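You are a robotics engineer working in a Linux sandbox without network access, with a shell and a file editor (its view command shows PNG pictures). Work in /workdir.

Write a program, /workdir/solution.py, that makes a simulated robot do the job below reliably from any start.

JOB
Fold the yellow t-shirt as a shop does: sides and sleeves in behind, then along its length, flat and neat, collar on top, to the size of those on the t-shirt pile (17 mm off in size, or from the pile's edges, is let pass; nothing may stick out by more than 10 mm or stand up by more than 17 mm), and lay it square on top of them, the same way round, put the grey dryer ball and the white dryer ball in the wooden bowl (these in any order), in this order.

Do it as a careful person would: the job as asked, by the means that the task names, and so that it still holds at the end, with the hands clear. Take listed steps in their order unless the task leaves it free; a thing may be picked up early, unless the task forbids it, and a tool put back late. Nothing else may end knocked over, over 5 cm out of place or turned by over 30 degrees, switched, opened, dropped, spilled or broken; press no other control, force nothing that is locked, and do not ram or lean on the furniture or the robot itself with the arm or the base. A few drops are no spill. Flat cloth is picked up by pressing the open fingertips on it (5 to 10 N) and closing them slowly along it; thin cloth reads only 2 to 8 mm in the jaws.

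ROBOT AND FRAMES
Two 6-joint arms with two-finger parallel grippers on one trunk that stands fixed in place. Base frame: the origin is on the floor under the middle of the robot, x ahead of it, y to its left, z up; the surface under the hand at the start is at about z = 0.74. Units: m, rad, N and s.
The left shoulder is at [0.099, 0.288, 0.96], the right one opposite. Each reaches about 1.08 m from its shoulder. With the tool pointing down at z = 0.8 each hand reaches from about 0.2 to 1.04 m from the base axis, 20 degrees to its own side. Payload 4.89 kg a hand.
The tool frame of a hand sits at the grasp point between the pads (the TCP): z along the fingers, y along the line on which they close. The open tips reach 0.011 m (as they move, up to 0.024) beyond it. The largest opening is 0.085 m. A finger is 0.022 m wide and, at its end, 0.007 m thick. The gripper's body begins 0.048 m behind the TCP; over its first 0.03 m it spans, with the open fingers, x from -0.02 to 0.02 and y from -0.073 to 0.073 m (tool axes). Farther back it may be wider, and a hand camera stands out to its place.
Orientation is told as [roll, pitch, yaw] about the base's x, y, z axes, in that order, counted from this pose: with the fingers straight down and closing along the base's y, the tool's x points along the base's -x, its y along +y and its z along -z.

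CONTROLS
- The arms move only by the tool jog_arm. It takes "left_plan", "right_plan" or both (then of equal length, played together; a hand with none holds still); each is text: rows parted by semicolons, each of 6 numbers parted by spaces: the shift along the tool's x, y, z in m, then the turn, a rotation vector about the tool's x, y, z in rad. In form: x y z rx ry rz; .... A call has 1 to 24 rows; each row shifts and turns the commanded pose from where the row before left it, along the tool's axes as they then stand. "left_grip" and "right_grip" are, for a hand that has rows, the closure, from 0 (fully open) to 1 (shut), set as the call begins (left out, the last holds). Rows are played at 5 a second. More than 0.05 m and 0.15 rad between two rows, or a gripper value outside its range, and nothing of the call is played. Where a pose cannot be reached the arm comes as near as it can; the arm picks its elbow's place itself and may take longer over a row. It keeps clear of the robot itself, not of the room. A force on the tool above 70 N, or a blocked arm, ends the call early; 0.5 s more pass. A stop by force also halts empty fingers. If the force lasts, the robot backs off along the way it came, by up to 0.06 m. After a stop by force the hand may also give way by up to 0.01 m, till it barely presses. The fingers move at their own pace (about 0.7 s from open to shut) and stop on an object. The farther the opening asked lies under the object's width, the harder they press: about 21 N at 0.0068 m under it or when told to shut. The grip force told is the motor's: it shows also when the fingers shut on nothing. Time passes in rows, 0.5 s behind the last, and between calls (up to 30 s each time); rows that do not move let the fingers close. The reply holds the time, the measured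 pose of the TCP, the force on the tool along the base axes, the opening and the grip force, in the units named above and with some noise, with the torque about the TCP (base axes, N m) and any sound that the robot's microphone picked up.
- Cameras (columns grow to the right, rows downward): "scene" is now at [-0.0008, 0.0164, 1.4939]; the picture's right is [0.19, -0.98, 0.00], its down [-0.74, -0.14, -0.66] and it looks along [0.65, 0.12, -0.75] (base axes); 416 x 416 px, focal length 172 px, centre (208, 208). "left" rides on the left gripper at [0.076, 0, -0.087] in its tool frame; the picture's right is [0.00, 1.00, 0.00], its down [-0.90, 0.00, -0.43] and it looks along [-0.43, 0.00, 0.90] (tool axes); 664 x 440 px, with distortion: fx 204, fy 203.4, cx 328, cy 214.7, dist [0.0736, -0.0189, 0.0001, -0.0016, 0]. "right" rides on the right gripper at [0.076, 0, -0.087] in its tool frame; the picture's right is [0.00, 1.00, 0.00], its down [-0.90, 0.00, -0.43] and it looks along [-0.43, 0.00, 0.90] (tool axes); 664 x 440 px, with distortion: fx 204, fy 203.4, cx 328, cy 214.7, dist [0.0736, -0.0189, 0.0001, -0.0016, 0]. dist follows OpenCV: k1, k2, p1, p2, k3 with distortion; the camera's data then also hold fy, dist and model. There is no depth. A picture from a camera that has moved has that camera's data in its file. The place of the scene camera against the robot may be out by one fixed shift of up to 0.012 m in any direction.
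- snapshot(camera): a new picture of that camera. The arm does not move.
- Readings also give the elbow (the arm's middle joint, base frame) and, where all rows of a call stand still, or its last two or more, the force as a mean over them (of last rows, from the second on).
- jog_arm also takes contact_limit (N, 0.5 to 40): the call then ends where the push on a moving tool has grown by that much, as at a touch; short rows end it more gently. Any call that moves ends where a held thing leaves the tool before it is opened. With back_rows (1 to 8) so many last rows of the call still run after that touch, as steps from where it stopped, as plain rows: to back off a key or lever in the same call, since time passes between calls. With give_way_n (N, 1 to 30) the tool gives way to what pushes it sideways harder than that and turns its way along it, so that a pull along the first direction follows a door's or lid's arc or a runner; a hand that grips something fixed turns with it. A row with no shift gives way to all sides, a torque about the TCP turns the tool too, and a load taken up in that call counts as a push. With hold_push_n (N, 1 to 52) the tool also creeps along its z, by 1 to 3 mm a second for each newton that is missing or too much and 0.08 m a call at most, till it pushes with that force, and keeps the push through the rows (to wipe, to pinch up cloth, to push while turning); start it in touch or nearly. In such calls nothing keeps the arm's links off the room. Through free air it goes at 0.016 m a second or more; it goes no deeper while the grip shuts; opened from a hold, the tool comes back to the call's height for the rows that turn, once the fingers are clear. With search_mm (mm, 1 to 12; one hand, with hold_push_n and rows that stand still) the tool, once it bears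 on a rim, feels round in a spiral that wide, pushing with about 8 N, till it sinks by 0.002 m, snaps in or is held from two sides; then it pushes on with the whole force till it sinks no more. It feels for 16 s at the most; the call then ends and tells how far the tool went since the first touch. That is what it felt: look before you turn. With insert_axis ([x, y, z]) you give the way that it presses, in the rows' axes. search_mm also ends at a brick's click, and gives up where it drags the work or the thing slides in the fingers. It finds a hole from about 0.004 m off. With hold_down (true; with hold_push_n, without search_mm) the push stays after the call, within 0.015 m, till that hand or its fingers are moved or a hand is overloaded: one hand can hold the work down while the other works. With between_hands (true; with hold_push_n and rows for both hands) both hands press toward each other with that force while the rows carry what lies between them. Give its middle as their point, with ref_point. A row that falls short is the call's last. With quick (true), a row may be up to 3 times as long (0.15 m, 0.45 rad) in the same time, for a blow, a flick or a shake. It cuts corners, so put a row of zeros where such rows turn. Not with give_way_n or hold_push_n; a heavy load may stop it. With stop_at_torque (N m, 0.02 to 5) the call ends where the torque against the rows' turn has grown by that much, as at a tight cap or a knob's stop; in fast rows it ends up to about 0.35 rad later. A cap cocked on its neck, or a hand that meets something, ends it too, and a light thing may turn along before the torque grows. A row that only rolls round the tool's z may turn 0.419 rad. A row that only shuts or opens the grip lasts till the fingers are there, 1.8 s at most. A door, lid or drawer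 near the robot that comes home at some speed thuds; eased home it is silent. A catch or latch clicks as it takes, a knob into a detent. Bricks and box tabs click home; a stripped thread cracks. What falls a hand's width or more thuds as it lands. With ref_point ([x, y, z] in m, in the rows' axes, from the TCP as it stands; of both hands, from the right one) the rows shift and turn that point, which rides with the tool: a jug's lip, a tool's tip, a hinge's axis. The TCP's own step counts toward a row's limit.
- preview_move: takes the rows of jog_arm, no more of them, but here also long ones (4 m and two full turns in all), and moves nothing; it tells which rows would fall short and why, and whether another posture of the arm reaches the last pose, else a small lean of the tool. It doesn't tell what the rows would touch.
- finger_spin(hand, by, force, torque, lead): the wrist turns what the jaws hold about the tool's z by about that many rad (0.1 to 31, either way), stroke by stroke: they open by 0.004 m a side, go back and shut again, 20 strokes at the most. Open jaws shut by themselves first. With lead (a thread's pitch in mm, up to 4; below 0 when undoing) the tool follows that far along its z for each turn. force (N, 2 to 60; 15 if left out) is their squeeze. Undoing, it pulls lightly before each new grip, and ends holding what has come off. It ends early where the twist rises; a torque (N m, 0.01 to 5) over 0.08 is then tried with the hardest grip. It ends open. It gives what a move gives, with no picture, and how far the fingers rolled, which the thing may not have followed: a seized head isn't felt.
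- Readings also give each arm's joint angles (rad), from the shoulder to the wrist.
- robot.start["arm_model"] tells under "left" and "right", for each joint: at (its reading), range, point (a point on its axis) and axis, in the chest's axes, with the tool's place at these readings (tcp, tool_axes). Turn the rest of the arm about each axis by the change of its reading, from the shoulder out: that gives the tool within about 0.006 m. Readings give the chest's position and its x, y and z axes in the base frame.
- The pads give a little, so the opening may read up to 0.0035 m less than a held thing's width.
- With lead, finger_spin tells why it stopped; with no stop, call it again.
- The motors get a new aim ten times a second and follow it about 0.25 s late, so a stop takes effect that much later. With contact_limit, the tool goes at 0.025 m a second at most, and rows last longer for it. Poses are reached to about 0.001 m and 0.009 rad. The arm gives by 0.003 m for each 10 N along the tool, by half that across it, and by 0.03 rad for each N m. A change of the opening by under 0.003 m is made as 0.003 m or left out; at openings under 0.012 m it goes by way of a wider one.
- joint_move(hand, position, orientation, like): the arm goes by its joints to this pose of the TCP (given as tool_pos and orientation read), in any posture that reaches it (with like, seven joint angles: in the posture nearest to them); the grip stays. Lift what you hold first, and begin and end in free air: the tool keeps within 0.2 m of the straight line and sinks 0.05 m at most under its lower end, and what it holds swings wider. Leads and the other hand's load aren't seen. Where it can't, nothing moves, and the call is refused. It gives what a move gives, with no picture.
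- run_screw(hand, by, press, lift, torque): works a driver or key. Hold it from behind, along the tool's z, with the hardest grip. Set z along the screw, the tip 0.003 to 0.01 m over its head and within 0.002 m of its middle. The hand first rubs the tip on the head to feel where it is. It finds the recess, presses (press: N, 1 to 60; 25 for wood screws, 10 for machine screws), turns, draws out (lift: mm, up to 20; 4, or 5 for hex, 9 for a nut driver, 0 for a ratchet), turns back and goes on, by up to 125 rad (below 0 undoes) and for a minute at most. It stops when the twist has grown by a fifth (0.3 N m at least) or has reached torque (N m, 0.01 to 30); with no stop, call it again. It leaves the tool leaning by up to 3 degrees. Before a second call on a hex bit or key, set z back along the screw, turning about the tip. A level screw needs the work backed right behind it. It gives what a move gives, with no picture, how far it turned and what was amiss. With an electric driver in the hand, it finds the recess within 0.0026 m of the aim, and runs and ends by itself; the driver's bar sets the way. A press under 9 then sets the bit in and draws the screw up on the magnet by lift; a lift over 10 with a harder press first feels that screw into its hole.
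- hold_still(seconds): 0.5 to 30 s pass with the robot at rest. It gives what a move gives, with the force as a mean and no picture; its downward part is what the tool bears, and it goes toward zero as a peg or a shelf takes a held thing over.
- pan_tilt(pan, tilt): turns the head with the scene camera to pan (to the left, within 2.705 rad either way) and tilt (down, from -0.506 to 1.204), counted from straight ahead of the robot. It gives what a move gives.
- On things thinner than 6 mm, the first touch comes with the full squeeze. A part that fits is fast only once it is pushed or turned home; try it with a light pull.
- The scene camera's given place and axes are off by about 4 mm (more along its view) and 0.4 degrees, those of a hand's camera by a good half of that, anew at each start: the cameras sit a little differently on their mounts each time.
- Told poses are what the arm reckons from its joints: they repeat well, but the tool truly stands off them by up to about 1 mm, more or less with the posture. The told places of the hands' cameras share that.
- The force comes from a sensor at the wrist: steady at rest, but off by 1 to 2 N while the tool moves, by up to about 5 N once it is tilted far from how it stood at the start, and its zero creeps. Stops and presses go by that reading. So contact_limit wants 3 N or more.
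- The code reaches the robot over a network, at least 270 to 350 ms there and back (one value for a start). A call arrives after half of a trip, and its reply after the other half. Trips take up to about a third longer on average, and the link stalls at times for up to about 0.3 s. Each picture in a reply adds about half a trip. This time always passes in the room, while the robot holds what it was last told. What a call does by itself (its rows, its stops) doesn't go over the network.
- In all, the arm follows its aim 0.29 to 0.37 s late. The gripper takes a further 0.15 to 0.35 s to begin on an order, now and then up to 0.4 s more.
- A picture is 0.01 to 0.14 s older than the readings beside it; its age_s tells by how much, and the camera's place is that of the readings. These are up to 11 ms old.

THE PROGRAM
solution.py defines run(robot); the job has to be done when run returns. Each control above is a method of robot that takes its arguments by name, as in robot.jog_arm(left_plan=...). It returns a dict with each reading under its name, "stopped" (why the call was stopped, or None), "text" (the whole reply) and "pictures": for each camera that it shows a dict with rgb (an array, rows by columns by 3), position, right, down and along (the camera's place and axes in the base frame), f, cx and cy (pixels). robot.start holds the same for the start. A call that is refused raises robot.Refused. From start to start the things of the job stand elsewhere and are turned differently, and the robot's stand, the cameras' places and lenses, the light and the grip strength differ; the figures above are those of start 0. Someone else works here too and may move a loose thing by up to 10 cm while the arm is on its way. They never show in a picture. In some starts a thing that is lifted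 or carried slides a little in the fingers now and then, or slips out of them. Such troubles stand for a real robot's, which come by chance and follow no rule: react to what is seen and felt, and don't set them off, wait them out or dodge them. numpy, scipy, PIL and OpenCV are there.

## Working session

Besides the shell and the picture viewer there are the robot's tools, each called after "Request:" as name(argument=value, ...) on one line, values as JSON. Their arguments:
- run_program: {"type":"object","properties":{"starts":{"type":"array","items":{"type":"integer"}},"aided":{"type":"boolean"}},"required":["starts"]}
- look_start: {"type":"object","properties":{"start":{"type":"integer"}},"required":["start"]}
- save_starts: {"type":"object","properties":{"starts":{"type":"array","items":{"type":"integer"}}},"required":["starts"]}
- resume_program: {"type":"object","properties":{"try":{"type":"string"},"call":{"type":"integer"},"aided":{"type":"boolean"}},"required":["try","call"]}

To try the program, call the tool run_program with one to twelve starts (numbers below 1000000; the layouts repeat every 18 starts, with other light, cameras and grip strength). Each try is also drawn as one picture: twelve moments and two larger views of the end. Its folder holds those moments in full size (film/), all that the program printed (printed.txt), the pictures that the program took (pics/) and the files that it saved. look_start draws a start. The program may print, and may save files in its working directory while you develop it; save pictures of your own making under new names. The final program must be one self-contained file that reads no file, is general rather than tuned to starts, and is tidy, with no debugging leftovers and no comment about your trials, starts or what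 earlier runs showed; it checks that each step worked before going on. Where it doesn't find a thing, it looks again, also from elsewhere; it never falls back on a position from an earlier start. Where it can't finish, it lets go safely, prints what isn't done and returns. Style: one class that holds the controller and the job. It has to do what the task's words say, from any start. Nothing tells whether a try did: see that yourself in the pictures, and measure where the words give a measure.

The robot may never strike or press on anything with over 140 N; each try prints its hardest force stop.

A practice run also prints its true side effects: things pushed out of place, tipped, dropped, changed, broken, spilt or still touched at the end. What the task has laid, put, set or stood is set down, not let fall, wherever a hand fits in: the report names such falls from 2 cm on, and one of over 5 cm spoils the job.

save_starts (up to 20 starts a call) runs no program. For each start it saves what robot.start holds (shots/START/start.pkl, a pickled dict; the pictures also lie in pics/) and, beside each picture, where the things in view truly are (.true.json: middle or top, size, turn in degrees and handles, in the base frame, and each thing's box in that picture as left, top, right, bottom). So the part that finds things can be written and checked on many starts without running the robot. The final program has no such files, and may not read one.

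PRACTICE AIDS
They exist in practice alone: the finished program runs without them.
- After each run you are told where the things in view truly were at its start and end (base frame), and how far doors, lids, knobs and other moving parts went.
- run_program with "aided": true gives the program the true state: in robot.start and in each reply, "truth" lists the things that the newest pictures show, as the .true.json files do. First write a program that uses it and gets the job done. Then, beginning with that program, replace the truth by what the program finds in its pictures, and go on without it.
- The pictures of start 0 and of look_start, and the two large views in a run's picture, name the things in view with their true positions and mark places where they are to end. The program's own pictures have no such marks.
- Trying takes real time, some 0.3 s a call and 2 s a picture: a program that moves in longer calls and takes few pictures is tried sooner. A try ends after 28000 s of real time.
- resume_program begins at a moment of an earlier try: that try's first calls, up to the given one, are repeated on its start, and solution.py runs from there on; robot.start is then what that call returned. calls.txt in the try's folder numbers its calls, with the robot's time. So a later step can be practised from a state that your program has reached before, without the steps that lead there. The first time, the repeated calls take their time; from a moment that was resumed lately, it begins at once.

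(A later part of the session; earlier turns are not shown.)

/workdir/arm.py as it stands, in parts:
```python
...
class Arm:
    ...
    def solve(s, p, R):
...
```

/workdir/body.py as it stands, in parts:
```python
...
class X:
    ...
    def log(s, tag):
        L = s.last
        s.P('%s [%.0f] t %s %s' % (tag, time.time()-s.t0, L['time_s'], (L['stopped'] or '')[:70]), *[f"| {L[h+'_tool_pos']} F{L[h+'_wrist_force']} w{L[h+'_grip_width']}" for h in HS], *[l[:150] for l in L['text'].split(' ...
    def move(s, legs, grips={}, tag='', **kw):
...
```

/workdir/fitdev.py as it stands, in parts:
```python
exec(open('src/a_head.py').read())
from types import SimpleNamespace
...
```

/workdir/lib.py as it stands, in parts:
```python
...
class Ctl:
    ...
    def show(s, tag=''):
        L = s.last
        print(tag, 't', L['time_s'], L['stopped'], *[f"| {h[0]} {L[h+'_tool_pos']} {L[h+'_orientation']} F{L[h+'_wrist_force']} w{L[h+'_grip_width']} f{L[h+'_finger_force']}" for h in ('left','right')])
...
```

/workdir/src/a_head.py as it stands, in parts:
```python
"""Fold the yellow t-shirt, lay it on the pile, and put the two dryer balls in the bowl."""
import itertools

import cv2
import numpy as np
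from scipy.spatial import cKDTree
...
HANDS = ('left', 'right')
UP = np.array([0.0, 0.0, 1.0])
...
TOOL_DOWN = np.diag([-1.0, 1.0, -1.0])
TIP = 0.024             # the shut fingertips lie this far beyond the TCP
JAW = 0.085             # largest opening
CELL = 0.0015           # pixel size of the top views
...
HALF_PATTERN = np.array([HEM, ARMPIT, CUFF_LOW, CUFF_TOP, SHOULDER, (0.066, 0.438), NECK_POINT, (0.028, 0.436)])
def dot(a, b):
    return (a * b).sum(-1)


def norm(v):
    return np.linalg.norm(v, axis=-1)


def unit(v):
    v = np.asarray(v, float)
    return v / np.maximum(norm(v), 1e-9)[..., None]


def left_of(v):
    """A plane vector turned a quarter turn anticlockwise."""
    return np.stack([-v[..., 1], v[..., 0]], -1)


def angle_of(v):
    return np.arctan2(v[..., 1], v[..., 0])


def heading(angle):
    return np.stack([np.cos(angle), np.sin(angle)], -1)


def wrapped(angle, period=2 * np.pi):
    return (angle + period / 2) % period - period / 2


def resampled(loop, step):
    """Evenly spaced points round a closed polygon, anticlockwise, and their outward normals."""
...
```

View /workdir/v/a.png

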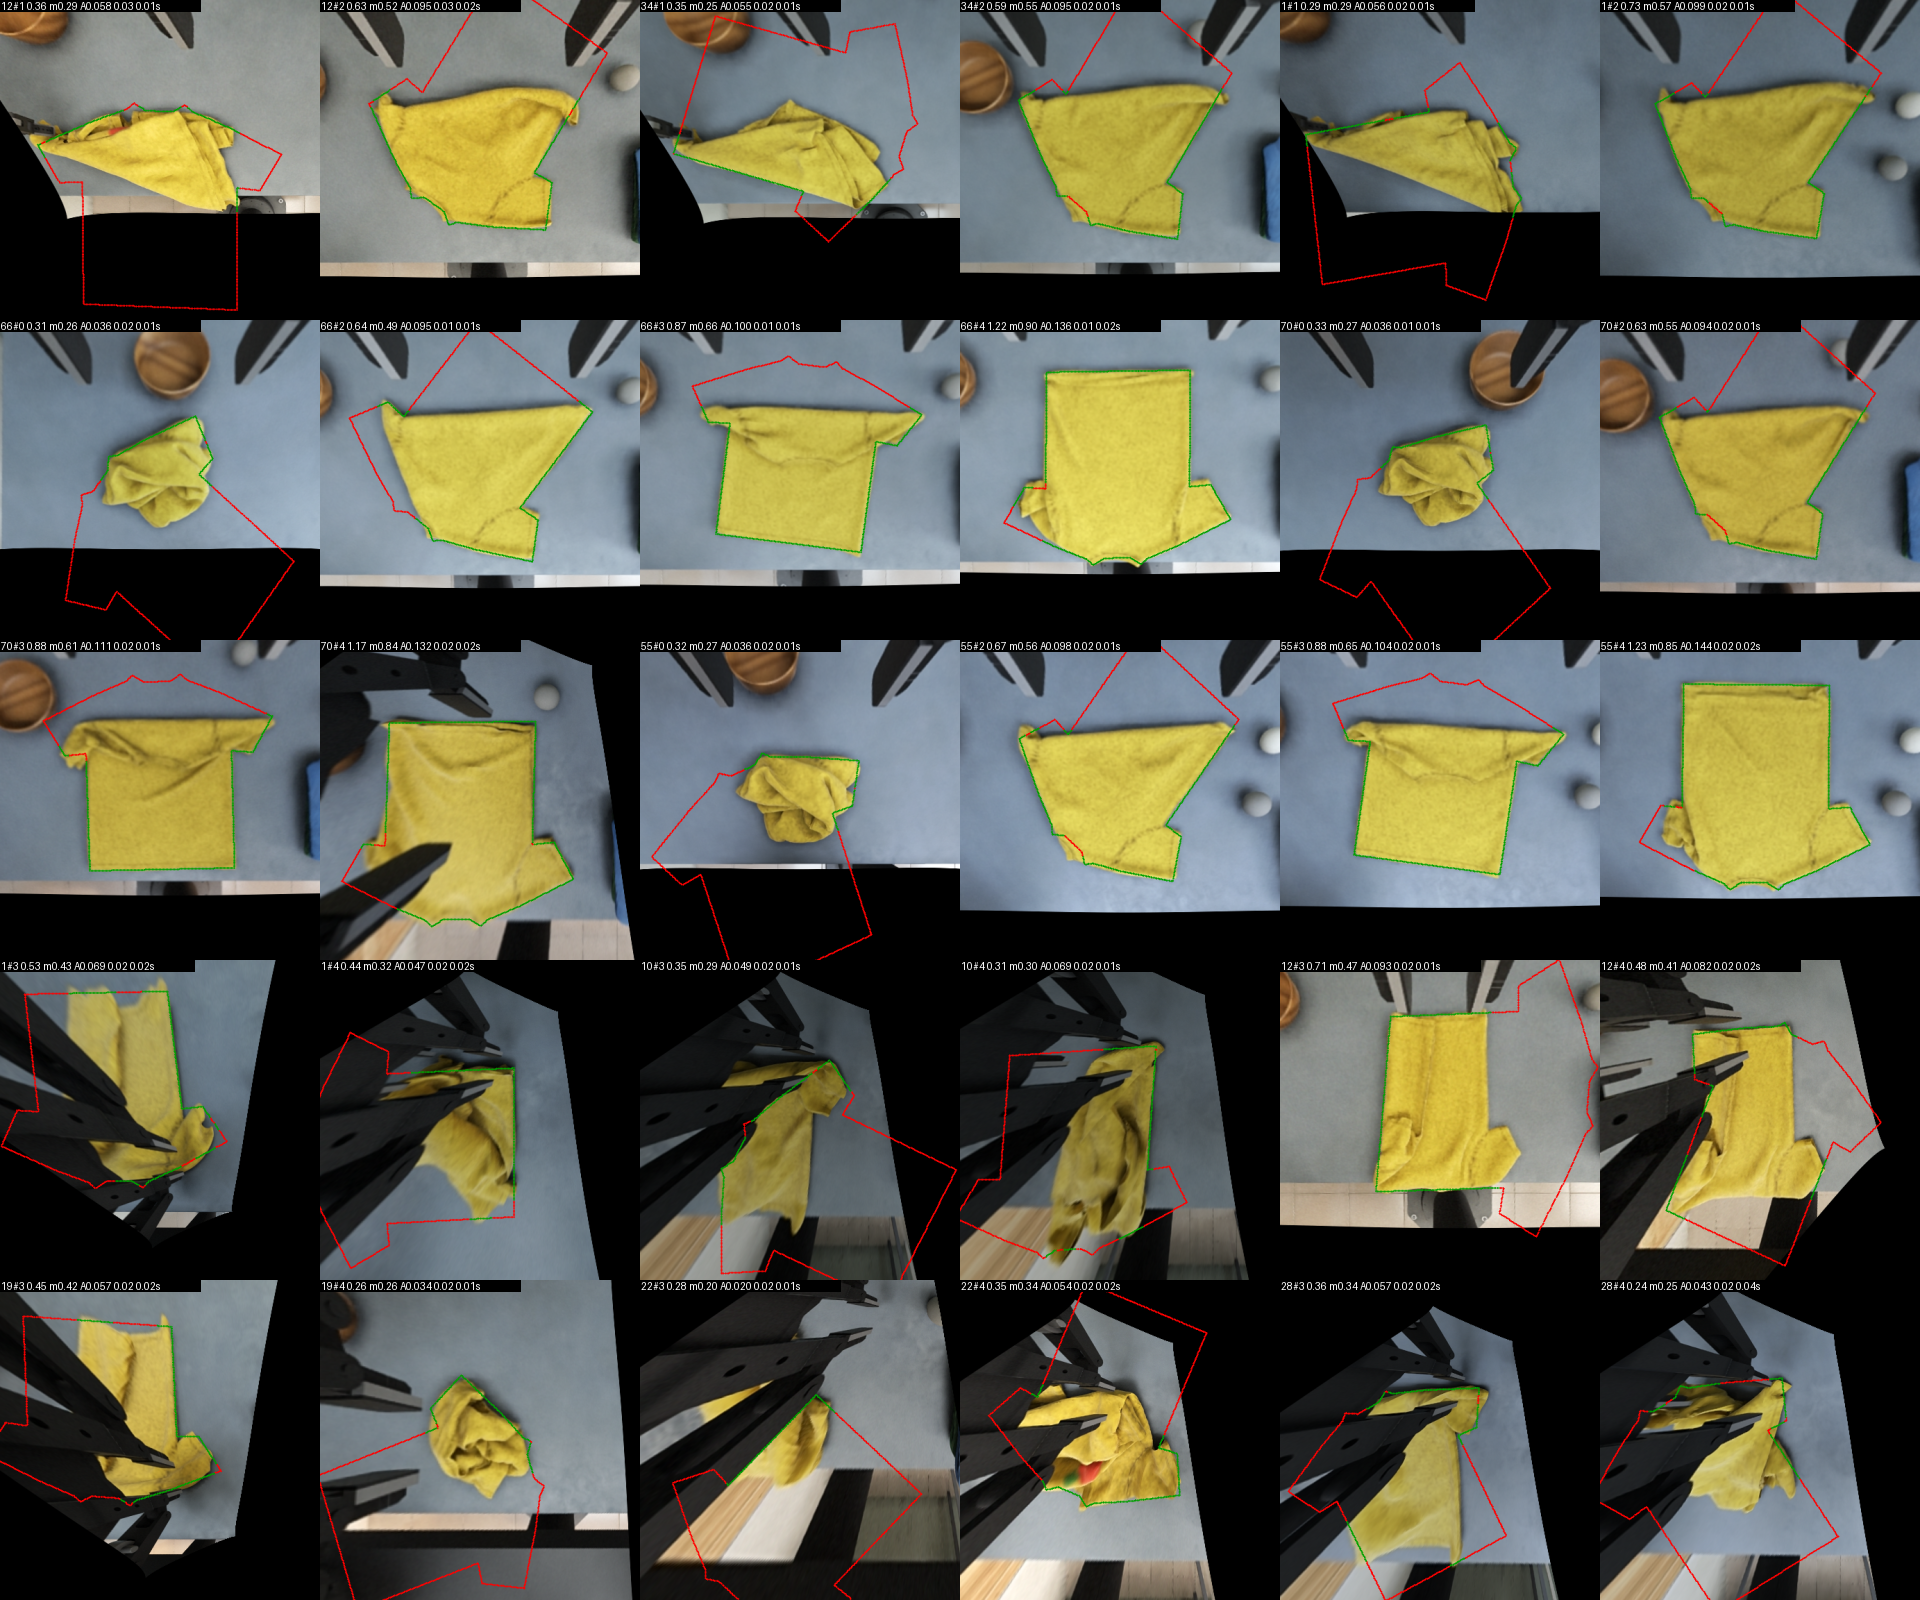

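```bash
cd /workdir; python3 - <<'E'
s=open('src/a_head.py').read()
s=s.replace("import itertools\n","import itertools\nfrom collections import namedtuple\nfrom types import SimpleNamespace\n")
s+='''

def capsule_gap(first, second):
    """Least distance between two sets of capsules (one end, other end, radius), for each pose."""
    p, d = first[0][:, :, None], (first[1] - first[0])[:, :, None]
    q, e = second[0][:, None], (second[1] - second[0])[:, None]
    r = p - q
    a, b, c, f, g = dot(d, d) + 1e-9, dot(d, e), dot(d, r), dot(e, r), dot(e, e) + 1e-9
    s = np.clip((b * f - c * g) / np.maximum(a * g - b * b, 1e-12), 0, 1)
    t = np.clip((b * s + f) / g, 0, 1)
    s = np.clip((b * t - c) / a, 0, 1)
    return (norm(r + s[..., None] * d - t[..., None] * e) - first[2][:, None] - second[2]).min((1, 2))


def project(picture, points):
    """Pixel places of points in a picture; far outside it for those the lens cannot show."""
    offset = np.asarray(points, float) - picture['position']
    depth = offset @ picture['along']
    x, y = (offset @ picture[axis] / np.maximum(depth, 1e-3) for axis in ('right', 'down'))
    r2 = x * x + y * y
    k1, k2, p1, p2, k3 = picture['dist'] if picture.get('dist') is not None else np.zeros(5)
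    gain = 1 + r2 * (k1 + r2 * (k2 + r2 * k3))
    column = (x * gain + 2 * p1 * x * y + p2 * (r2 + 2 * x * x)) * picture['f'] + picture['cx'] - 0.5
    row = (y * gain + p1 * (r2 + 2 * y * y) + 2 * p2 * x * y) * picture.get('fy', picture['f']) + picture['cy'] - 0.5
    return np.where(((depth > 0.01) & (r2 < 4.2))[..., None], np.stack([column, row], -1), -1e4)


# A hand's pose is (x, y, height of the fingertips' lowest corner, yaw, lean x, lean y); the lean
# points to the side to which the wrist is tipped and is as long as the angle.
LEANS = np.vstack([np.zeros((1, 2))] + [size * heading(np.arange(12) * np.pi / 6)
                                        for size in (0.12, 0.25, 0.4, 0.55, 0.7, 0.85, 1.0, 1.2, 1.4)])
# A straight move: goals by hand, length of a row, the fingers' opening, still rows at its end,
# and whether the goals must be met as given or may be leant to bring them within reach.
Leg = namedtuple('Leg', 'goals step opening rest exact', defaults=(0, False))
# A pinch: where, the line on which the fingers close, the hand's lean, and its shift while closing.
Pinch = namedtuple('Pinch', 'point across lean slide', defaults=(np.zeros(2), np.zeros(2)))
# A station of pinched cloth: a point for each pinch, height over the table, turn and lean since the
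# pinch, and then as for a leg.
Station = namedtuple('Station', 'points height turn lean step opening rest',
                     defaults=(0.0, np.zeros(2), 0.045, 0.0, 0))
# Something on the table: a box with rounded sides.
Thing = namedtuple('Thing', 'middle axis half radius top')


class Halted(Exception):
    """A step could not be carried out."""
'''
open('src/a_head.py','w').write(s)
E
cat > src/b_control.py <<'E'


class ShirtJob:
    """Drives both arms and their cameras, and does the job with them."""

    def __init__(self, robot):
        self.robot, self.reply = robot, robot.start
        self.table = 0.74
        self.things = {}
        self.arms = {hand: self.read_arm(hand) for hand in HANDS}
        self.opening = dict.fromkeys(HANDS, JAW)
        self.aim, self.frame = dict.fromkeys(HANDS, np.zeros(6)), {}
        self.take_measured_poses()
        self.pattern, self.pattern_normals = resampled(np.vstack([HALF_PATTERN, HALF_PATTERN[::-1] * [-1, 1]]), 0.003)
        grid = np.stack(np.meshgrid(np.arange(-120, 121), np.arange(-45, 196), indexing='ij'), -1) * 0.004
        self.nearest_in_pattern = cKDTree(self.pattern).query(grid)[1]

    # ---- Model of the arms ----

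    def read_arm(self, hand):
        """Link lengths of an arm, and the place and axes of its camera in the tool frame."""
        start = self.robot.start
        model, picture = start['arm_model'][hand], start['pictures'][hand]
        point, axis = np.add(model['point'], start['chest position']), np.array(model['axis'])
        tcp, axes = self.measured_frame(hand)
        return SimpleNamespace(
            base=point[0], offset=(point[6] - point[0]) @ axis[1], link=abs((point[6] - point[5]) @ axis[5]),
            upper=norm(np.cross(point[3] - point[1], axis[1])), fore=norm(np.cross(point[4] - point[3], axis[1])),
            tool=abs((np.add(model['tcp'], start['chest position']) - point[5]) @ axis[6]),
            camera=(picture['position'] - tcp) @ axes,
            camera_axes=np.array([picture[name] for name in ('right', 'down', 'along')]) @ axes)

    @staticmethod
    def finger_drop(axes, opening):
        """How far the fingertips' lowest corner lies below the TCP."""
        length = np.interp(opening, [0.025, 0.042, 0.059, JAW], [TIP, 0.022, 0.019, 0.0107])
        return np.abs(axes[..., 2, :]) @ [0.011, opening / 2 + 0.007, length]

    def frames(self, poses, opening):
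        """TCP positions and tool axes of poses."""
        poses = np.atleast_2d(poses)
        lean = Rotation.from_rotvec(np.c_[left_of(poses[:, 4:]), np.zeros(len(poses))])
        axes = (lean * Rotation.from_rotvec(poses[:, 3:4] * UP)).as_matrix() @ TOOL_DOWN
        return np.c_[poses[:, :2] - TIP * axes[:, :2, 2], poses[:, 2] + self.finger_drop(axes, opening)], axes

    def measured_frame(self, hand):
        axes = Rotation.from_euler('xyz', self.reply[hand + '_orientation']).as_matrix() @ TOOL_DOWN
        return np.array(self.reply[hand + '_tool_pos'], float), axes

    def take_measured_poses(self):
        for hand in HANDS:
            tcp, axes = self.frame[hand] = self.measured_frame(hand)
            lean = -unit(axes[:2, 2]) * np.arccos(min(-axes[2, 2], 1.0))
            yaw = angle_of(Rotation.from_rotvec([*left_of(-lean), 0]).apply(-axes[:, 0]))
            yaw = self.aim[hand][3] + wrapped(yaw - self.aim[hand][3])
            self.aim[hand] = np.r_[tcp[:2] + TIP * axes[:2, 2], tcp[2] - self.finger_drop(axes, self.opening[hand]),
                                   yaw, lean]

    def posture(self, hand, poses, opening):
        """For each pose: the least margin to the arm's limits and the room, and the arm's capsules."""
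        arm, poses = self.arms[hand], np.atleast_2d(poses)
        tcp, axes = self.frames(poses, opening)
        x, y, z = axes.transpose(2, 0, 1)
        wrist = tcp - arm.tool * z
        out = (wrist - arm.base)[:, :2]
        swing = angle_of(out) - np.arcsin(arm.offset / np.maximum(norm(out), abs(arm.offset) + 1e-6))
        along = np.c_[heading(swing), np.zeros(len(poses))]
        beside = np.cross(UP, along)
        link = unit(np.cross(z, beside))
        knee = wrist - arm.link * link
        fore_end = knee - arm.offset * beside
        far, high = dot(fore_end - arm.base, along), fore_end[:, 2] - arm.base[2]
        span = np.hypot(far, high)
        lift = np.arctan2(high, far) + np.arccos(
            np.clip((arm.upper ** 2 + span ** 2 - arm.fore ** 2) / (2 * arm.upper * span), -1, 1))
        elbow = arm.base + arm.upper * (np.cos(lift)[:, None] * along + np.sin(lift)[:, None] * UP)
        roll = np.arctan2(dot(np.cross(link, x), z), -dot(link, x))
        inner, base = arm.offset * beside, np.broadcast_to(arm.base, tcp.shape)
        capsules = (
            np.stack([wrist - 0.02 * z, tcp - 0.05 * z, tcp - 0.065 * z - 0.05 * y, tcp - 0.095 * z, knee,
                      fore_end - 0.15 * inner, elbow], 1),
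            np.stack([tcp - 0.11 * z, tcp + 0.01 * z, tcp - 0.065 * z + 0.05 * y, tcp + 0.08 * x - 0.095 * z, wrist,
                      knee, fore_end], 1),
            np.array([0.048, 0.025, 0.025, 0.03, 0.048, 0.048, 0.05]))
        own_hand = (capsules[0][:, :5], capsules[1][:, :5], capsules[2][:5])
        shoulder = (np.stack([base + inner, base - 0.15 * UP], 1), np.stack([elbow + inner, base], 1),
                    np.array([0.065, 0.075]))
        stand = norm(np.maximum(own_hand[1][..., ::2] - [0.17, 0.80], 0)) - own_hand[2]
        margins = [arm.upper + arm.fore - span - 0.012, capsule_gap(own_hand, shoulder) - 0.025, stand.min(1) - 0.015,
                   0.1 * (2.85 - np.abs(roll)), 2.0 - np.abs(poses[:, 3] - swing - roll),
                   0.1 * (0.9 - np.abs(dot(z, beside))), 1.6 - norm(poses[:, 4:]),
                   self.room_margin(tcp, axes, opening, np.stack([wrist, knee, fore_end], 1))]
        return np.min(margins, 0), capsules

    def room_margin(self, tcp, axes, opening, joints):
        """How far a hand and its wrist joints stay off the table and the things on it."""
        quarter = np.array([[0.011, opening / 2 + 0.007, TIP], [0.011, opening / 2 + 0.018, -0.015],
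                            [0.02, 0.052 + opening / 4, -0.048], [0.03, 0.072, -0.078], [0.04, 0.04, -0.12]])
        hull = np.vstack([(quarter[:, None] * [[1, 1, 1], [1, -1, 1], [-1, 1, 1], [-1, -1, 1]]).reshape(-1, 3),
                          [[0.1, 0.025, -0.07], [0.1, -0.025, -0.07]]])
        points = np.concatenate([tcp[:, None] + hull @ axes.transpose(0, 2, 1), joints], 1)
        above = np.r_[np.full(8, -0.03), np.full(14, 0.005), np.full(3, 0.06)]
        aside = np.r_[np.zeros(22), np.full(3, 0.06)]
        margin = points[..., 2] - self.table - above
        for thing in self.things.values():
            offset = (points[..., :2] - thing.middle) @ np.array([thing.axis, left_of(thing.axis)]).T
            distance = norm(np.maximum(np.abs(offset) - thing.half, 0)) - thing.radius
            margin = np.minimum(margin, np.maximum(distance - aside, points[..., 2] - thing.top - above))
        return margin.min(1)

    # ---- Planning ----

    def settle(self, wanted, before, opening, leant=None, leans=None):
        """The least further leans that make the wanted poses possible for both arms at once."""
        options = []
        for hand in HANDS:
            extra = np.zeros((1, 2)) if hand not in wanted else leans[hand] if leans else LEANS
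            poses = wanted.get(hand, before[hand]) + np.c_[np.zeros((len(extra), 4)), extra]
            margin, capsules = self.posture(hand, poses, opening)
            cost = dot(extra, extra) + (0.5 * norm(extra - leant[hand]) ** 2 if leant and hand in wanted else 0)
            options.append((poses, np.where((margin > 0.004) | (hand not in wanted), cost, np.inf), capsules))
        (left, left_cost, left_parts), (right, right_cost, right_parts) = options
        total = left_cost[:, None] + right_cost
        order = np.argsort(total, axis=None)[:min(np.isfinite(total).sum(), 2500)]
        for batch in np.split(order, [1, 40, 300, 1000]):
            i, j = np.unravel_index(batch, total.shape)
            apart = capsule_gap((left_parts[0][i], left_parts[1][i], left_parts[2]),
                                (right_parts[0][j], right_parts[1][j], right_parts[2])) > 0.02
            if apart.any():
                i, j = i[apart][0], j[apart][0]
                return {'left': left[i], 'right': right[j]}, total[i, j]
        return None, np.inf

    def plan(self, legs, start):
        """Rows of poses for each leg, and a cost for the leaning they need; (None, inf) if impossible."""
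        now, wanted, leant = dict(start), dict(start), dict.fromkeys(HANDS, np.zeros(2))
        planned, cost = [], 0.0
        for leg in legs:
            change = {hand: goal - wanted[hand] for hand, goal in leg.goals.items()}
            parts = int(max(norm(c[:3]) + 0.15 * norm(c[3:]) for c in change.values()) / 0.12) + 1
            keys = [now]
            for part in range(1, parts + 1):
                on_way = {hand: wanted[hand] + change[hand] * part / parts for hand in change}
                if leg.exact and part == parts:
                    key = {**now, **on_way}
                else:
                    key, extra = self.settle(on_way, now, leg.opening, leant)
                    if key is None:
                        return None, np.inf
                    cost += extra / parts
                leant.update({hand: (key[hand] - on_way[hand])[4:] for hand in change})
                keys.append(key)
            wanted.update(leg.goals)
            now = keys[-1]
            rows = self.rows_through(keys, leg)
            if not self.is_clear(rows, leg, keys[0]):
                return None, np.inf
            planned.append((rows, leg.opening))
        return planned, cost

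    @staticmethod
    def rows_through(keys, leg):
        """Evenly timed poses along a line of key poses, for the hands that the leg moves."""
        lines = {hand: np.array([key[hand] for key in keys]) for hand in leg.goals}
        turn_per_row = np.clip(3 * leg.step, 0.13, 0.38)
        steps = [np.diff(line, axis=0) for line in lines.values()]
        times = np.max([np.maximum(norm(s[:, :3]) / leg.step, norm(s[:, 3:]) / turn_per_row) for s in steps], 0)
        times = np.r_[0, np.cumsum(times + 1e-6)]
        count = int(np.ceil(times[-1]))
        at = np.r_[np.arange(1, count + 1) / count, np.ones(leg.rest)] * times[-1]
        return {hand: np.stack([np.interp(at, times, column) for column in line.T], 1) for hand, line in lines.items()}

    def is_clear(self, rows, leg, start):
        """Whether rows keep within the limits, or at least get no worse than the pose they begin at."""
        count = len(next(iter(rows.values())))
        capsules = []
        for hand in HANDS:
            poses = np.vstack([start[hand], rows.get(hand, np.tile(start[hand], (count, 1)))])
            margin, parts = self.posture(hand, poses, leg.opening)
            if margin[1:].min() < min(-0.006, margin[0] - 0.002):
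                return False
            capsules.append(parts)
        gaps = capsule_gap(*capsules)
        return gaps[1:].min() >= min(0.008, gaps[0] - 0.002)

    def parked(self, hand, near):
        """A wanted pose on the hand's own side of a place, out of the other's way and view."""
        side = np.sign(self.arms[hand].base[1])
        return np.array([np.clip(near[0], 0.45, 0.6), side * max(side * near[1] + 0.5, 0.15), self.table + 0.25, 0, 0, 0])

    def route(self, goals, opening):
        """A plan that takes the hands through free air to these poses, or None."""
        def raised(poses):
            return {hand: np.r_[pose[:2], max(pose[2], self.table + 0.2), pose[3:]] for hand, pose in poses.items()}

        def legs(*stops):
            return [Leg(stop, 0.12, opening, 0, all(stop[hand] is goals.get(hand) for hand in stop)) for stop in stops]

        home = {hand: np.r_[0.5, self.arms[hand].base[1], self.table + 0.3, 0, 0, 0] for hand in goals}
        ways = [legs(goals), legs(raised({hand: self.aim[hand] for hand in goals}), raised(goals), goals)]
        for order in itertools.permutations(goals):
            ways.append(legs(*[{hand: goals[hand]} for hand in order]))
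        ways.append(legs(home, raised(goals), goals))
        for order in itertools.permutations(goals):
            ways.append(legs(home, *[stop for hand in order for stop in (raised({hand: goals[hand]}), {hand: goals[hand]})]))
        return next(filter(None, (self.plan(way, self.aim)[0] for way in ways)), None)

    # ---- Moving ----

    def play(self, planned, **options):
        """Play planned legs, as few calls as the rows and openings allow. Raises Halted at a stop."""
        for opening, group in itertools.groupby(planned, key=lambda leg: leg[1]):
            group = [rows for rows, _ in group]
            lines = {hand: [self.aim[hand]] for hand in HANDS if any(hand in rows for rows in group)}
            for rows in group:
                count = len(next(iter(rows.values())))
                for hand, line in lines.items():
                    line.extend(rows.get(hand, [line[-1]] * count))
            total = len(next(iter(lines.values()))) - 1
            for chunk in np.array_split(np.arange(1, total + 1), -(-total // 24)):
                self.jog({hand: np.array(line)[chunk] for hand, line in lines.items()}, opening, options)

    def jog(self, rows, opening, options):
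        arguments = dict(options)
        for hand, poses in rows.items():
            tcp, axes = self.frames(poses, opening)
            tcp, axes = np.vstack([self.frame[hand][0], tcp]), np.concatenate([self.frame[hand][1][None], axes])
            back = axes[:-1].transpose(0, 2, 1)
            shifts = (back @ np.diff(tcp, axis=0)[..., None])[..., 0]
            turns = Rotation.from_matrix(back @ axes[1:]).as_rotvec()
            arguments[hand + '_plan'] = '; '.join(' '.join('%.5f' % v for v in row) for row in np.c_[shifts, turns])
            if norm(shifts).max() > 0.0495 or norm(turns).max() > 0.149:
                arguments['quick'] = True
            if opening != self.opening[hand]:
                arguments[hand + '_grip'] = self.closure(opening)
            self.aim[hand], self.frame[hand], self.opening[hand] = poses[-1], (tcp[-1], axes[-1]), opening
        self.reply = self.robot.jog_arm(**arguments)
        if self.reply['stopped'] or 'short by' in self.reply['text']:
            self.take_measured_poses()
            raise Halted(self.reply['stopped'] or 'a pose was out of reach')

    @staticmethod
    def closure(opening):
        return float(np.clip(1 - opening / JAW, 0, 1))

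    def shift(self, hands, by, step, opening, rest=0, **options):
        """Move hands straight by a shift (one for all, or one for each hand), as they are turned."""
        goals = {hand: self.aim[hand] + np.r_[by[hand] if isinstance(by, dict) else by, 0, 0, 0] for hand in hands}
        self.play([(self.rows_through([self.aim, goals], Leg(goals, step, opening, rest)), opening)], **options)

    def push_up(self, hand):
        return self.reply[hand + '_wrist_force'][2]

    # ---- Looking ----

    def view_poses(self, hand, region):
        """Poses from which a hand's camera sees all points of a region clear of its fingers, best first."""
        arm = self.arms[hand]
        middle = np.r_[(region.min(0) + region.max(0)) / 2, self.table]
        turns = np.array([np.r_[yaw, lean] for yaw in np.arange(-8, 9) * np.pi / 8 for lean in LEANS[:61]])
        tcp, axes = self.frames(np.c_[np.zeros((len(turns), 3)), turns], JAW)
        camera_axes = arm.camera_axes @ axes.transpose(0, 2, 1)
        sight = unit(camera_axes[:, 2] - 0.33 * camera_axes[:, 1])
        found = []
        for distance in np.arange(0.24, 0.72, 0.04):
            camera = middle - distance * sight
            seen = (np.c_[region, np.full(len(region), self.table)] - camera[:, None]) @ camera_axes.transpose(0, 2, 1)
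            across, down = seen[..., 0] / seen[..., 2], seen[..., 1] / seen[..., 2]
            good = ((np.abs(across) < 1.2) & (down > -0.96) & (down < 0.13) & (seen[..., 2] > 0)).all(1)
            poses = np.c_[camera - axes @ arm.camera - tcp, turns]
            cost = distance + 0.8 * norm(sight[:, :2]) ** 2 + 0.03 * np.abs(turns[:, 0] - self.aim[hand][3])
            found.append(np.c_[poses, cost][good & (poses[:, 2] > self.table + 0.12)])
        found = np.vstack(found)
        found = found[np.argsort(found[:, 6])[:1500]]
        return found[self.posture(hand, found[:, :6], JAW)[0] > 0.01] if len(found) else found

    def look(self, region, hand=None):
        """Take a picture of a region of the table, with the other hand out of the way."""
        region = cv2.convexHull(np.float32(region))[:, 0].astype(float)
        middle = region.mean(0)
        options = [(option[6] + 0.1 * (h == 'left'), h, option[:6])
                   for h in ([hand] if hand else HANDS) for option in self.view_poses(h, region)[:40:4]]
        for _, hand, pose in sorted(options, key=lambda option: option[0]):
            other = HANDS[hand == 'left']
            goals = self.settle({other: self.parked(other, middle)}, {**self.aim, hand: pose}, JAW)[0]
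            way = goals and self.route(goals, JAW)
            if way:
                self.play(way + self.plan([Leg(goals, 0.1, JAW, 0, True)], goals)[0])
                return self.robot.snapshot(camera=hand)['pictures'][hand]
        raise Halted('no camera can be brought over the place')

    def top_view(self, picture, middle, half, height):
        """A picture as seen from above on a level over the table (rows along x, columns along y),
        which of its pixels are clear of the fingers, and the place of its first pixel."""
        steps = np.arange(-int(half / CELL), int(half / CELL) + 1) * CELL
        grid = np.stack(np.meshgrid(middle[0] + steps, middle[1] + steps, [self.table + height], indexing='ij'), -1)[:, :, 0]
        column, row = project(picture, grid).astype(np.float32).transpose(2, 0, 1)
        clear = (column > 0) & (column < picture['rgb'].shape[1] - 1) & (row > 0) & (row < picture['cy'] + 0.16 * picture['f'])
        return cv2.remap(picture['rgb'], column, row, cv2.INTER_LINEAR), clear, grid[0, 0, :2]
E
cat > src/c_cloth.py <<'E'

    # ---- Seeing the shirt ----

    def outline(self, picture, middle, height=0.005):
        """The yellow shirt's outline in a picture, or None."""
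        view, clear, origin = self.top_view(picture, middle, 0.5, height)
        hue, saturation, value = cv2.split(cv2.cvtColor(cv2.GaussianBlur(view, (0, 0), 1.0), cv2.COLOR_RGB2HSV))
        yellow = (hue >= 20) & (hue <= 38) & (saturation > 95) & (value > 50)
        red = ((hue < 5) | (hue > 172)) & (saturation > 110) & (value > 70)
        mask = cv2.morphologyEx(yellow.astype(np.uint8), cv2.MORPH_OPEN, np.ones((3, 3), np.uint8))
        loop = max(cv2.findContours(mask, cv2.RETR_EXTERNAL, cv2.CHAIN_APPROX_NONE)[0], key=cv2.contourArea, default=None)
        if loop is None or cv2.contourArea(loop) * CELL ** 2 < 0.004:
            return None
        inside = cv2.drawContours(np.zeros_like(mask), [loop], -1, 1, -1)
        points = origin + loop[:, 0, ::-1] * CELL
        edge, normals = resampled(np.mean([np.roll(points, k, 0) for k in range(-2, 3)], 0), 0.003)
        return SimpleNamespace(
            edge=edge, normals=normals, area=inside.sum() * CELL ** 2, middle=origin + np.argwhere(inside).mean(0) * CELL,
            shows_print=(red & (inside > 0)).sum() * CELL ** 2 > 0.0006,
            whole=clear[cv2.dilate(inside, np.ones((5, 5), np.uint8)) > 0].all())

    def see_shirt(self, expected, margin=0.04, height=0.005, hand=None):
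        """The shirt's whole outline, looked for round the expected points, and then farther out."""
        for _ in range(4):
            region = (np.asarray(expected)[:, None] + margin * heading(np.arange(8) * np.pi / 4)).reshape(-1, 2)
            shirt = self.outline(self.look(region, hand), region.mean(0), height)
            if shirt and shirt.whole:
                return shirt
            expected, margin = (shirt.edge[::4], 0.07) if shirt else (expected, margin + 0.08)
        raise Halted('the yellow t-shirt is not in sight')

    @staticmethod
    def corners(edge, reach=8):
        """Indices of an outline's convex corners, and the directions in which they point."""
        back, forth = unit(edge - np.roll(edge, reach, 0)), unit(np.roll(edge, -reach, 0) - edge)
        bend = np.arctan2(dot(left_of(back), forth), dot(back, forth))
        peak = (bend > min(0.5, bend.max() - 1e-6)) & (bend >= np.max([np.roll(bend, k) for k in range(-reach, reach + 1)], 0))
        return np.flatnonzero(peak), unit(back - forth)[peak]

    def fit_pattern(self, shirt):
        """Lay the flat shirt's pattern, a little sheared if need be, on as much of the outline as it matches.

        Adds place (pattern point -> table), score (about the matched length) and miss (for each pattern point).
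        """
        maps = []
        for (i, own), (j, its), extra in itertools.product(zip(*self.corners(shirt.edge)), zip(*self.corners(self.pattern)),
                                                           (-0.4, -0.13, 0.13, 0.4)):
            x = heading(angle_of(its) - angle_of(own) + extra)
            turn = np.array([x, left_of(x)])
            maps.append(np.vstack([turn, self.pattern[j] - (shirt.edge[i] - shirt.middle) @ turn]))
        maps, normals = np.array(maps), shirt.normals[::3]
        points = np.c_[shirt.edge[::3] - shirt.middle, np.ones(len(normals))]
        for width in np.r_[np.geomspace(0.04, 0.01, 12), np.full(4, 0.01)]:
            at = points @ maps
            cell = np.clip(np.rint(at / 0.004).astype(int) + [120, 45], 0, 240)
            near = self.nearest_in_pattern[cell[..., 0], cell[..., 1]]
            off, way = at - self.pattern[near], self.pattern_normals[near]
            weight = np.exp(-dot(off, off) / width ** 2) * (dot(normals @ maps[:, :2], way) > 0.75)
            x = unit(maps[:, 0] - left_of(maps[:, 1]))
            strain = (maps[:, :2] - np.stack([x, left_of(x)], 1)).reshape(-1, 4)
            score = 0.009 * (weight.sum(1) - 2 * (dot(off, way) > 0.025).sum(1)) - 2 * dot(strain, strain)
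            slopes = (points[:, :, None] * way[:, :, None]).reshape(len(maps), -1, 6)
            weighted = (slopes * weight[..., None]).transpose(0, 2, 1)
            pull = weighted @ dot(off, way)[..., None] + 0.03 * np.c_[strain, np.zeros((len(maps), 2))][..., None]
            maps = maps - np.linalg.solve(weighted @ slopes + np.diag([0.03] * 4 + [0.3] * 2), pull).reshape(-1, 3, 2)
            maps = maps[np.argsort(-score)[:max(len(maps) * 4 // 5, 4)]]
        back, origin = np.linalg.inv(maps[0, :2]), maps[0, 2]
        shirt.place = lambda point: shirt.middle + (np.asarray(point) - origin) @ back
        shirt.score, shirt.across, shirt.along = score.max(), unit(back[0]), unit(back[1])
        shirt.miss = cKDTree(shirt.edge).query(shirt.place(self.pattern))[0]
        return shirt

    def shows(self, shirt, point, radius=0.05):
        """The share of the pattern round one of its points that the outline matches."""
        return (shirt.miss[norm(self.pattern - point) < radius] < 0.012).mean()

    @staticmethod
    def edge_along(shirt, point, way):
        """The place nearest to a point where the outline crosses the line from it along a direction."""
        offset = shirt.edge - point
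        rank = np.abs(offset @ left_of(way)) + 0.02 * np.abs(offset @ way) + (shirt.normals @ way < 0.1)
        return point + way * (offset[rank.argmin()] @ way)

    @staticmethod
    def tip_pinch(shirt, index, depth=0.02):
        """A pinch just inside a tip of the outline, closing across it."""
        tip = shirt.edge[index]
        inward = unit(shirt.edge[norm(shirt.edge - tip) < 0.04].mean(0) - tip - 0.002 * shirt.normals[index])
        return Pinch(tip + depth * inward, left_of(inward))

    # ---- Handling cloth ----

    def plan_handling(self, pinches, stations, opening=GATHER):
        """The best choice of hands and wrist turns for pinching cloth and taking it along stations."""
        best = None
        for hands, flips in itertools.product(itertools.permutations(HANDS, len(pinches)),
                                              itertools.product((0, np.pi), repeat=len(pinches))):
            wanted, leans = {}, {}
            for hand, pinch, flip in zip(hands, pinches, flips):
                outward = angle_of(pinch.point - self.arms[hand].base[:2])
                yaw = outward + wrapped(angle_of(pinch.across) - np.pi / 2 + flip - outward)
                wanted[hand] = np.r_[pinch.point, self.table + self.surface(pinch.point), yaw, pinch.lean]
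                leans[hand] = np.arange(-7, 8)[:, None] * 0.1 * left_of(pinch.across)
            for hand in set(HANDS) - set(hands):
                wanted[hand], leans[hand] = self.parked(hand, pinches[0].point), LEANS
            down, cost = self.settle(wanted, self.aim, opening, leans=leans)
            cost = 4 * cost + 0.01 * sum(abs(wanted[hand][3] - self.aim[hand][3]) for hand in hands)
            if cost > (best.cost if best else 1e3):
                continue
            legs = [Leg({hand: np.r_[point, self.table + s.height, down[hand][3] + s.turn,
                                     down[hand][4:] @ [heading(s.turn), left_of(heading(s.turn))] + s.lean]
                         for hand, point in zip(hands, s.points)}, s.step, s.opening, s.rest) for s in stations]
            held = dict(down)
            for hand, pinch in zip(hands, pinches):
                held[hand] = down[hand] + np.r_[pinch.slide, 0, 0, 0, 0]
            carry, extra = self.plan(legs, held)
            if cost + extra >= (best.cost if best else 1e3):
                continue
            over = self.settle({hand: down[hand] + [0, 0, 0.09, 0, 0, 0] for hand in hands}, down, opening)[0]
            way = over and self.route(over, opening)
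            descent = way and self.plan([Leg({hand: down[hand] + [0, 0, 0.02, 0, 0, 0] for hand in hands},
                                             0.045, opening, 2, True)], over)[0]
            if descent:
                best = SimpleNamespace(cost=cost + extra, hands=hands, approach=way + descent, carry=carry,
                                       opening=opening, slides={hand: p.slide for hand, p in zip(hands, pinches)})
        return best

    def surface(self, point):
        """Height over the table of what cloth lies on at a point."""
        pile = self.things.get('pile')
        on_pile = pile and (np.abs((point - pile.middle) @ np.array([pile.axis, left_of(pile.axis)]).T) < pile.half).all()
        return pile.top - self.table if on_pile else 0.0

    def pinch_up(self, handling):
        """Press the open fingertips on the cloth and shut them along it."""
        hands, opening = handling.hands, handling.opening
        self.play(handling.approach)
        zero = {hand: self.push_up(hand) for hand in hands}
        self.shift(hands, [0, 0, -0.0195], 0.01, opening, rest=2)
        for _ in range(5):
            force = {hand: self.push_up(hand) - zero[hand] for hand in hands}
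            if all(3 < f < 12 for f in force.values()):
                break
            self.shift(hands, {hand: [0, 0, (f - 6.5) * 0.0003] for hand, f in force.items()}, 0.01, opening, rest=2)
        self.shift(hands, {hand: np.r_[handling.slides[hand], (force[hand] - 9) * 0.0003] for hand in hands}, 0.007, 0.0, rest=2)
        if min(self.reply[hand + '_grip_width'] for hand in hands) < 0.0012:
            raise Halted('the fingers shut on nothing')

    def handle(self, handling):
        """Pinch, carry and let go as planned. False if the cloth had to be put down on the way."""
        try:
            self.pinch_up(handling)
            self.play(handling.carry)
            return True
        except Halted as reason:
            print('Handling the shirt was broken off:', reason)
            self.put_down()
            return False

    def put_down(self):
        """Lower whatever the hands hold to what lies below, let go and lift the hands clear."""
        holding = [hand for hand in HANDS if self.opening[hand] == 0]
        low = [hand for hand in HANDS if hand in holding or self.aim[hand][2] < self.table + 0.1]
        for hands, height, opening in ((holding, 0.03, 0.0), (holding, 0.03, GATHER), (low, 0.14, GATHER)):
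            goals = {hand: np.r_[self.aim[hand][:2], self.table + self.surface(self.aim[hand][:2]) + height, self.aim[hand][3:]]
                     for hand in hands}
            try:
                self.play(goals and self.plan([Leg(goals, 0.045, opening, 2)], self.aim)[0] or [])
            except Halted:
                continue

    @staticmethod
    def lay_stations(held, ends, way, length, drag=0.06, tilt=0.4, surface=0.0, turn=0.0):
        """Stations that lift cloth till it hangs free and lay it out behind the hands as they go one way."""
        held, ends = np.asarray(held), np.asarray(ends)
        spread, end_spread = held - held.mean(0), ends - ends.mean(0)
        if len(held) > 1:
            turn = wrapped(angle_of(end_spread[0]) - angle_of(spread[0]))
        hang = ends.mean(0) - way * (length + drag)

        def on_way(share):
            size = norm(spread) + share * (norm(end_spread) - norm(spread))
            return held.mean(0) + share * (hang - held.mean(0)) + size[:, None] * heading(angle_of(spread) + share * turn)

        top = surface + length + 0.015
        return [Station(held, 0.04 + surface), Station(on_way(0.25), 0.75 * top, 0.25 * turn, step=0.06),
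                Station(on_way(0.6), top, 0.6 * turn, step=0.06), Station(on_way(1.0), top, turn, step=0.06, rest=2),
                Station(ends - 0.05 * way, surface + 0.045, turn, tilt * way),
                Station(ends, surface + 0.004, turn, tilt * way, 0.03)]

    @staticmethod
    def leave_stations(last, way, opening=0.024, back=0.035, rise=0.004):
        """Stations that open the fingers and draw them off the cloth's edge, which they stroke flat."""
        last = last._replace(opening=opening, step=0.02)
        clear = last._replace(points=last.points + back * way, height=last.height + rise)
        return [last._replace(rest=2), clear, clear._replace(height=last.height + 0.1, step=0.045)]
E
sed -i "s/^CELL = .*/GATHER = 0.04           # opening with which cloth is pinched up\n&/" src/a_head.py
```

```text
(no output)
```

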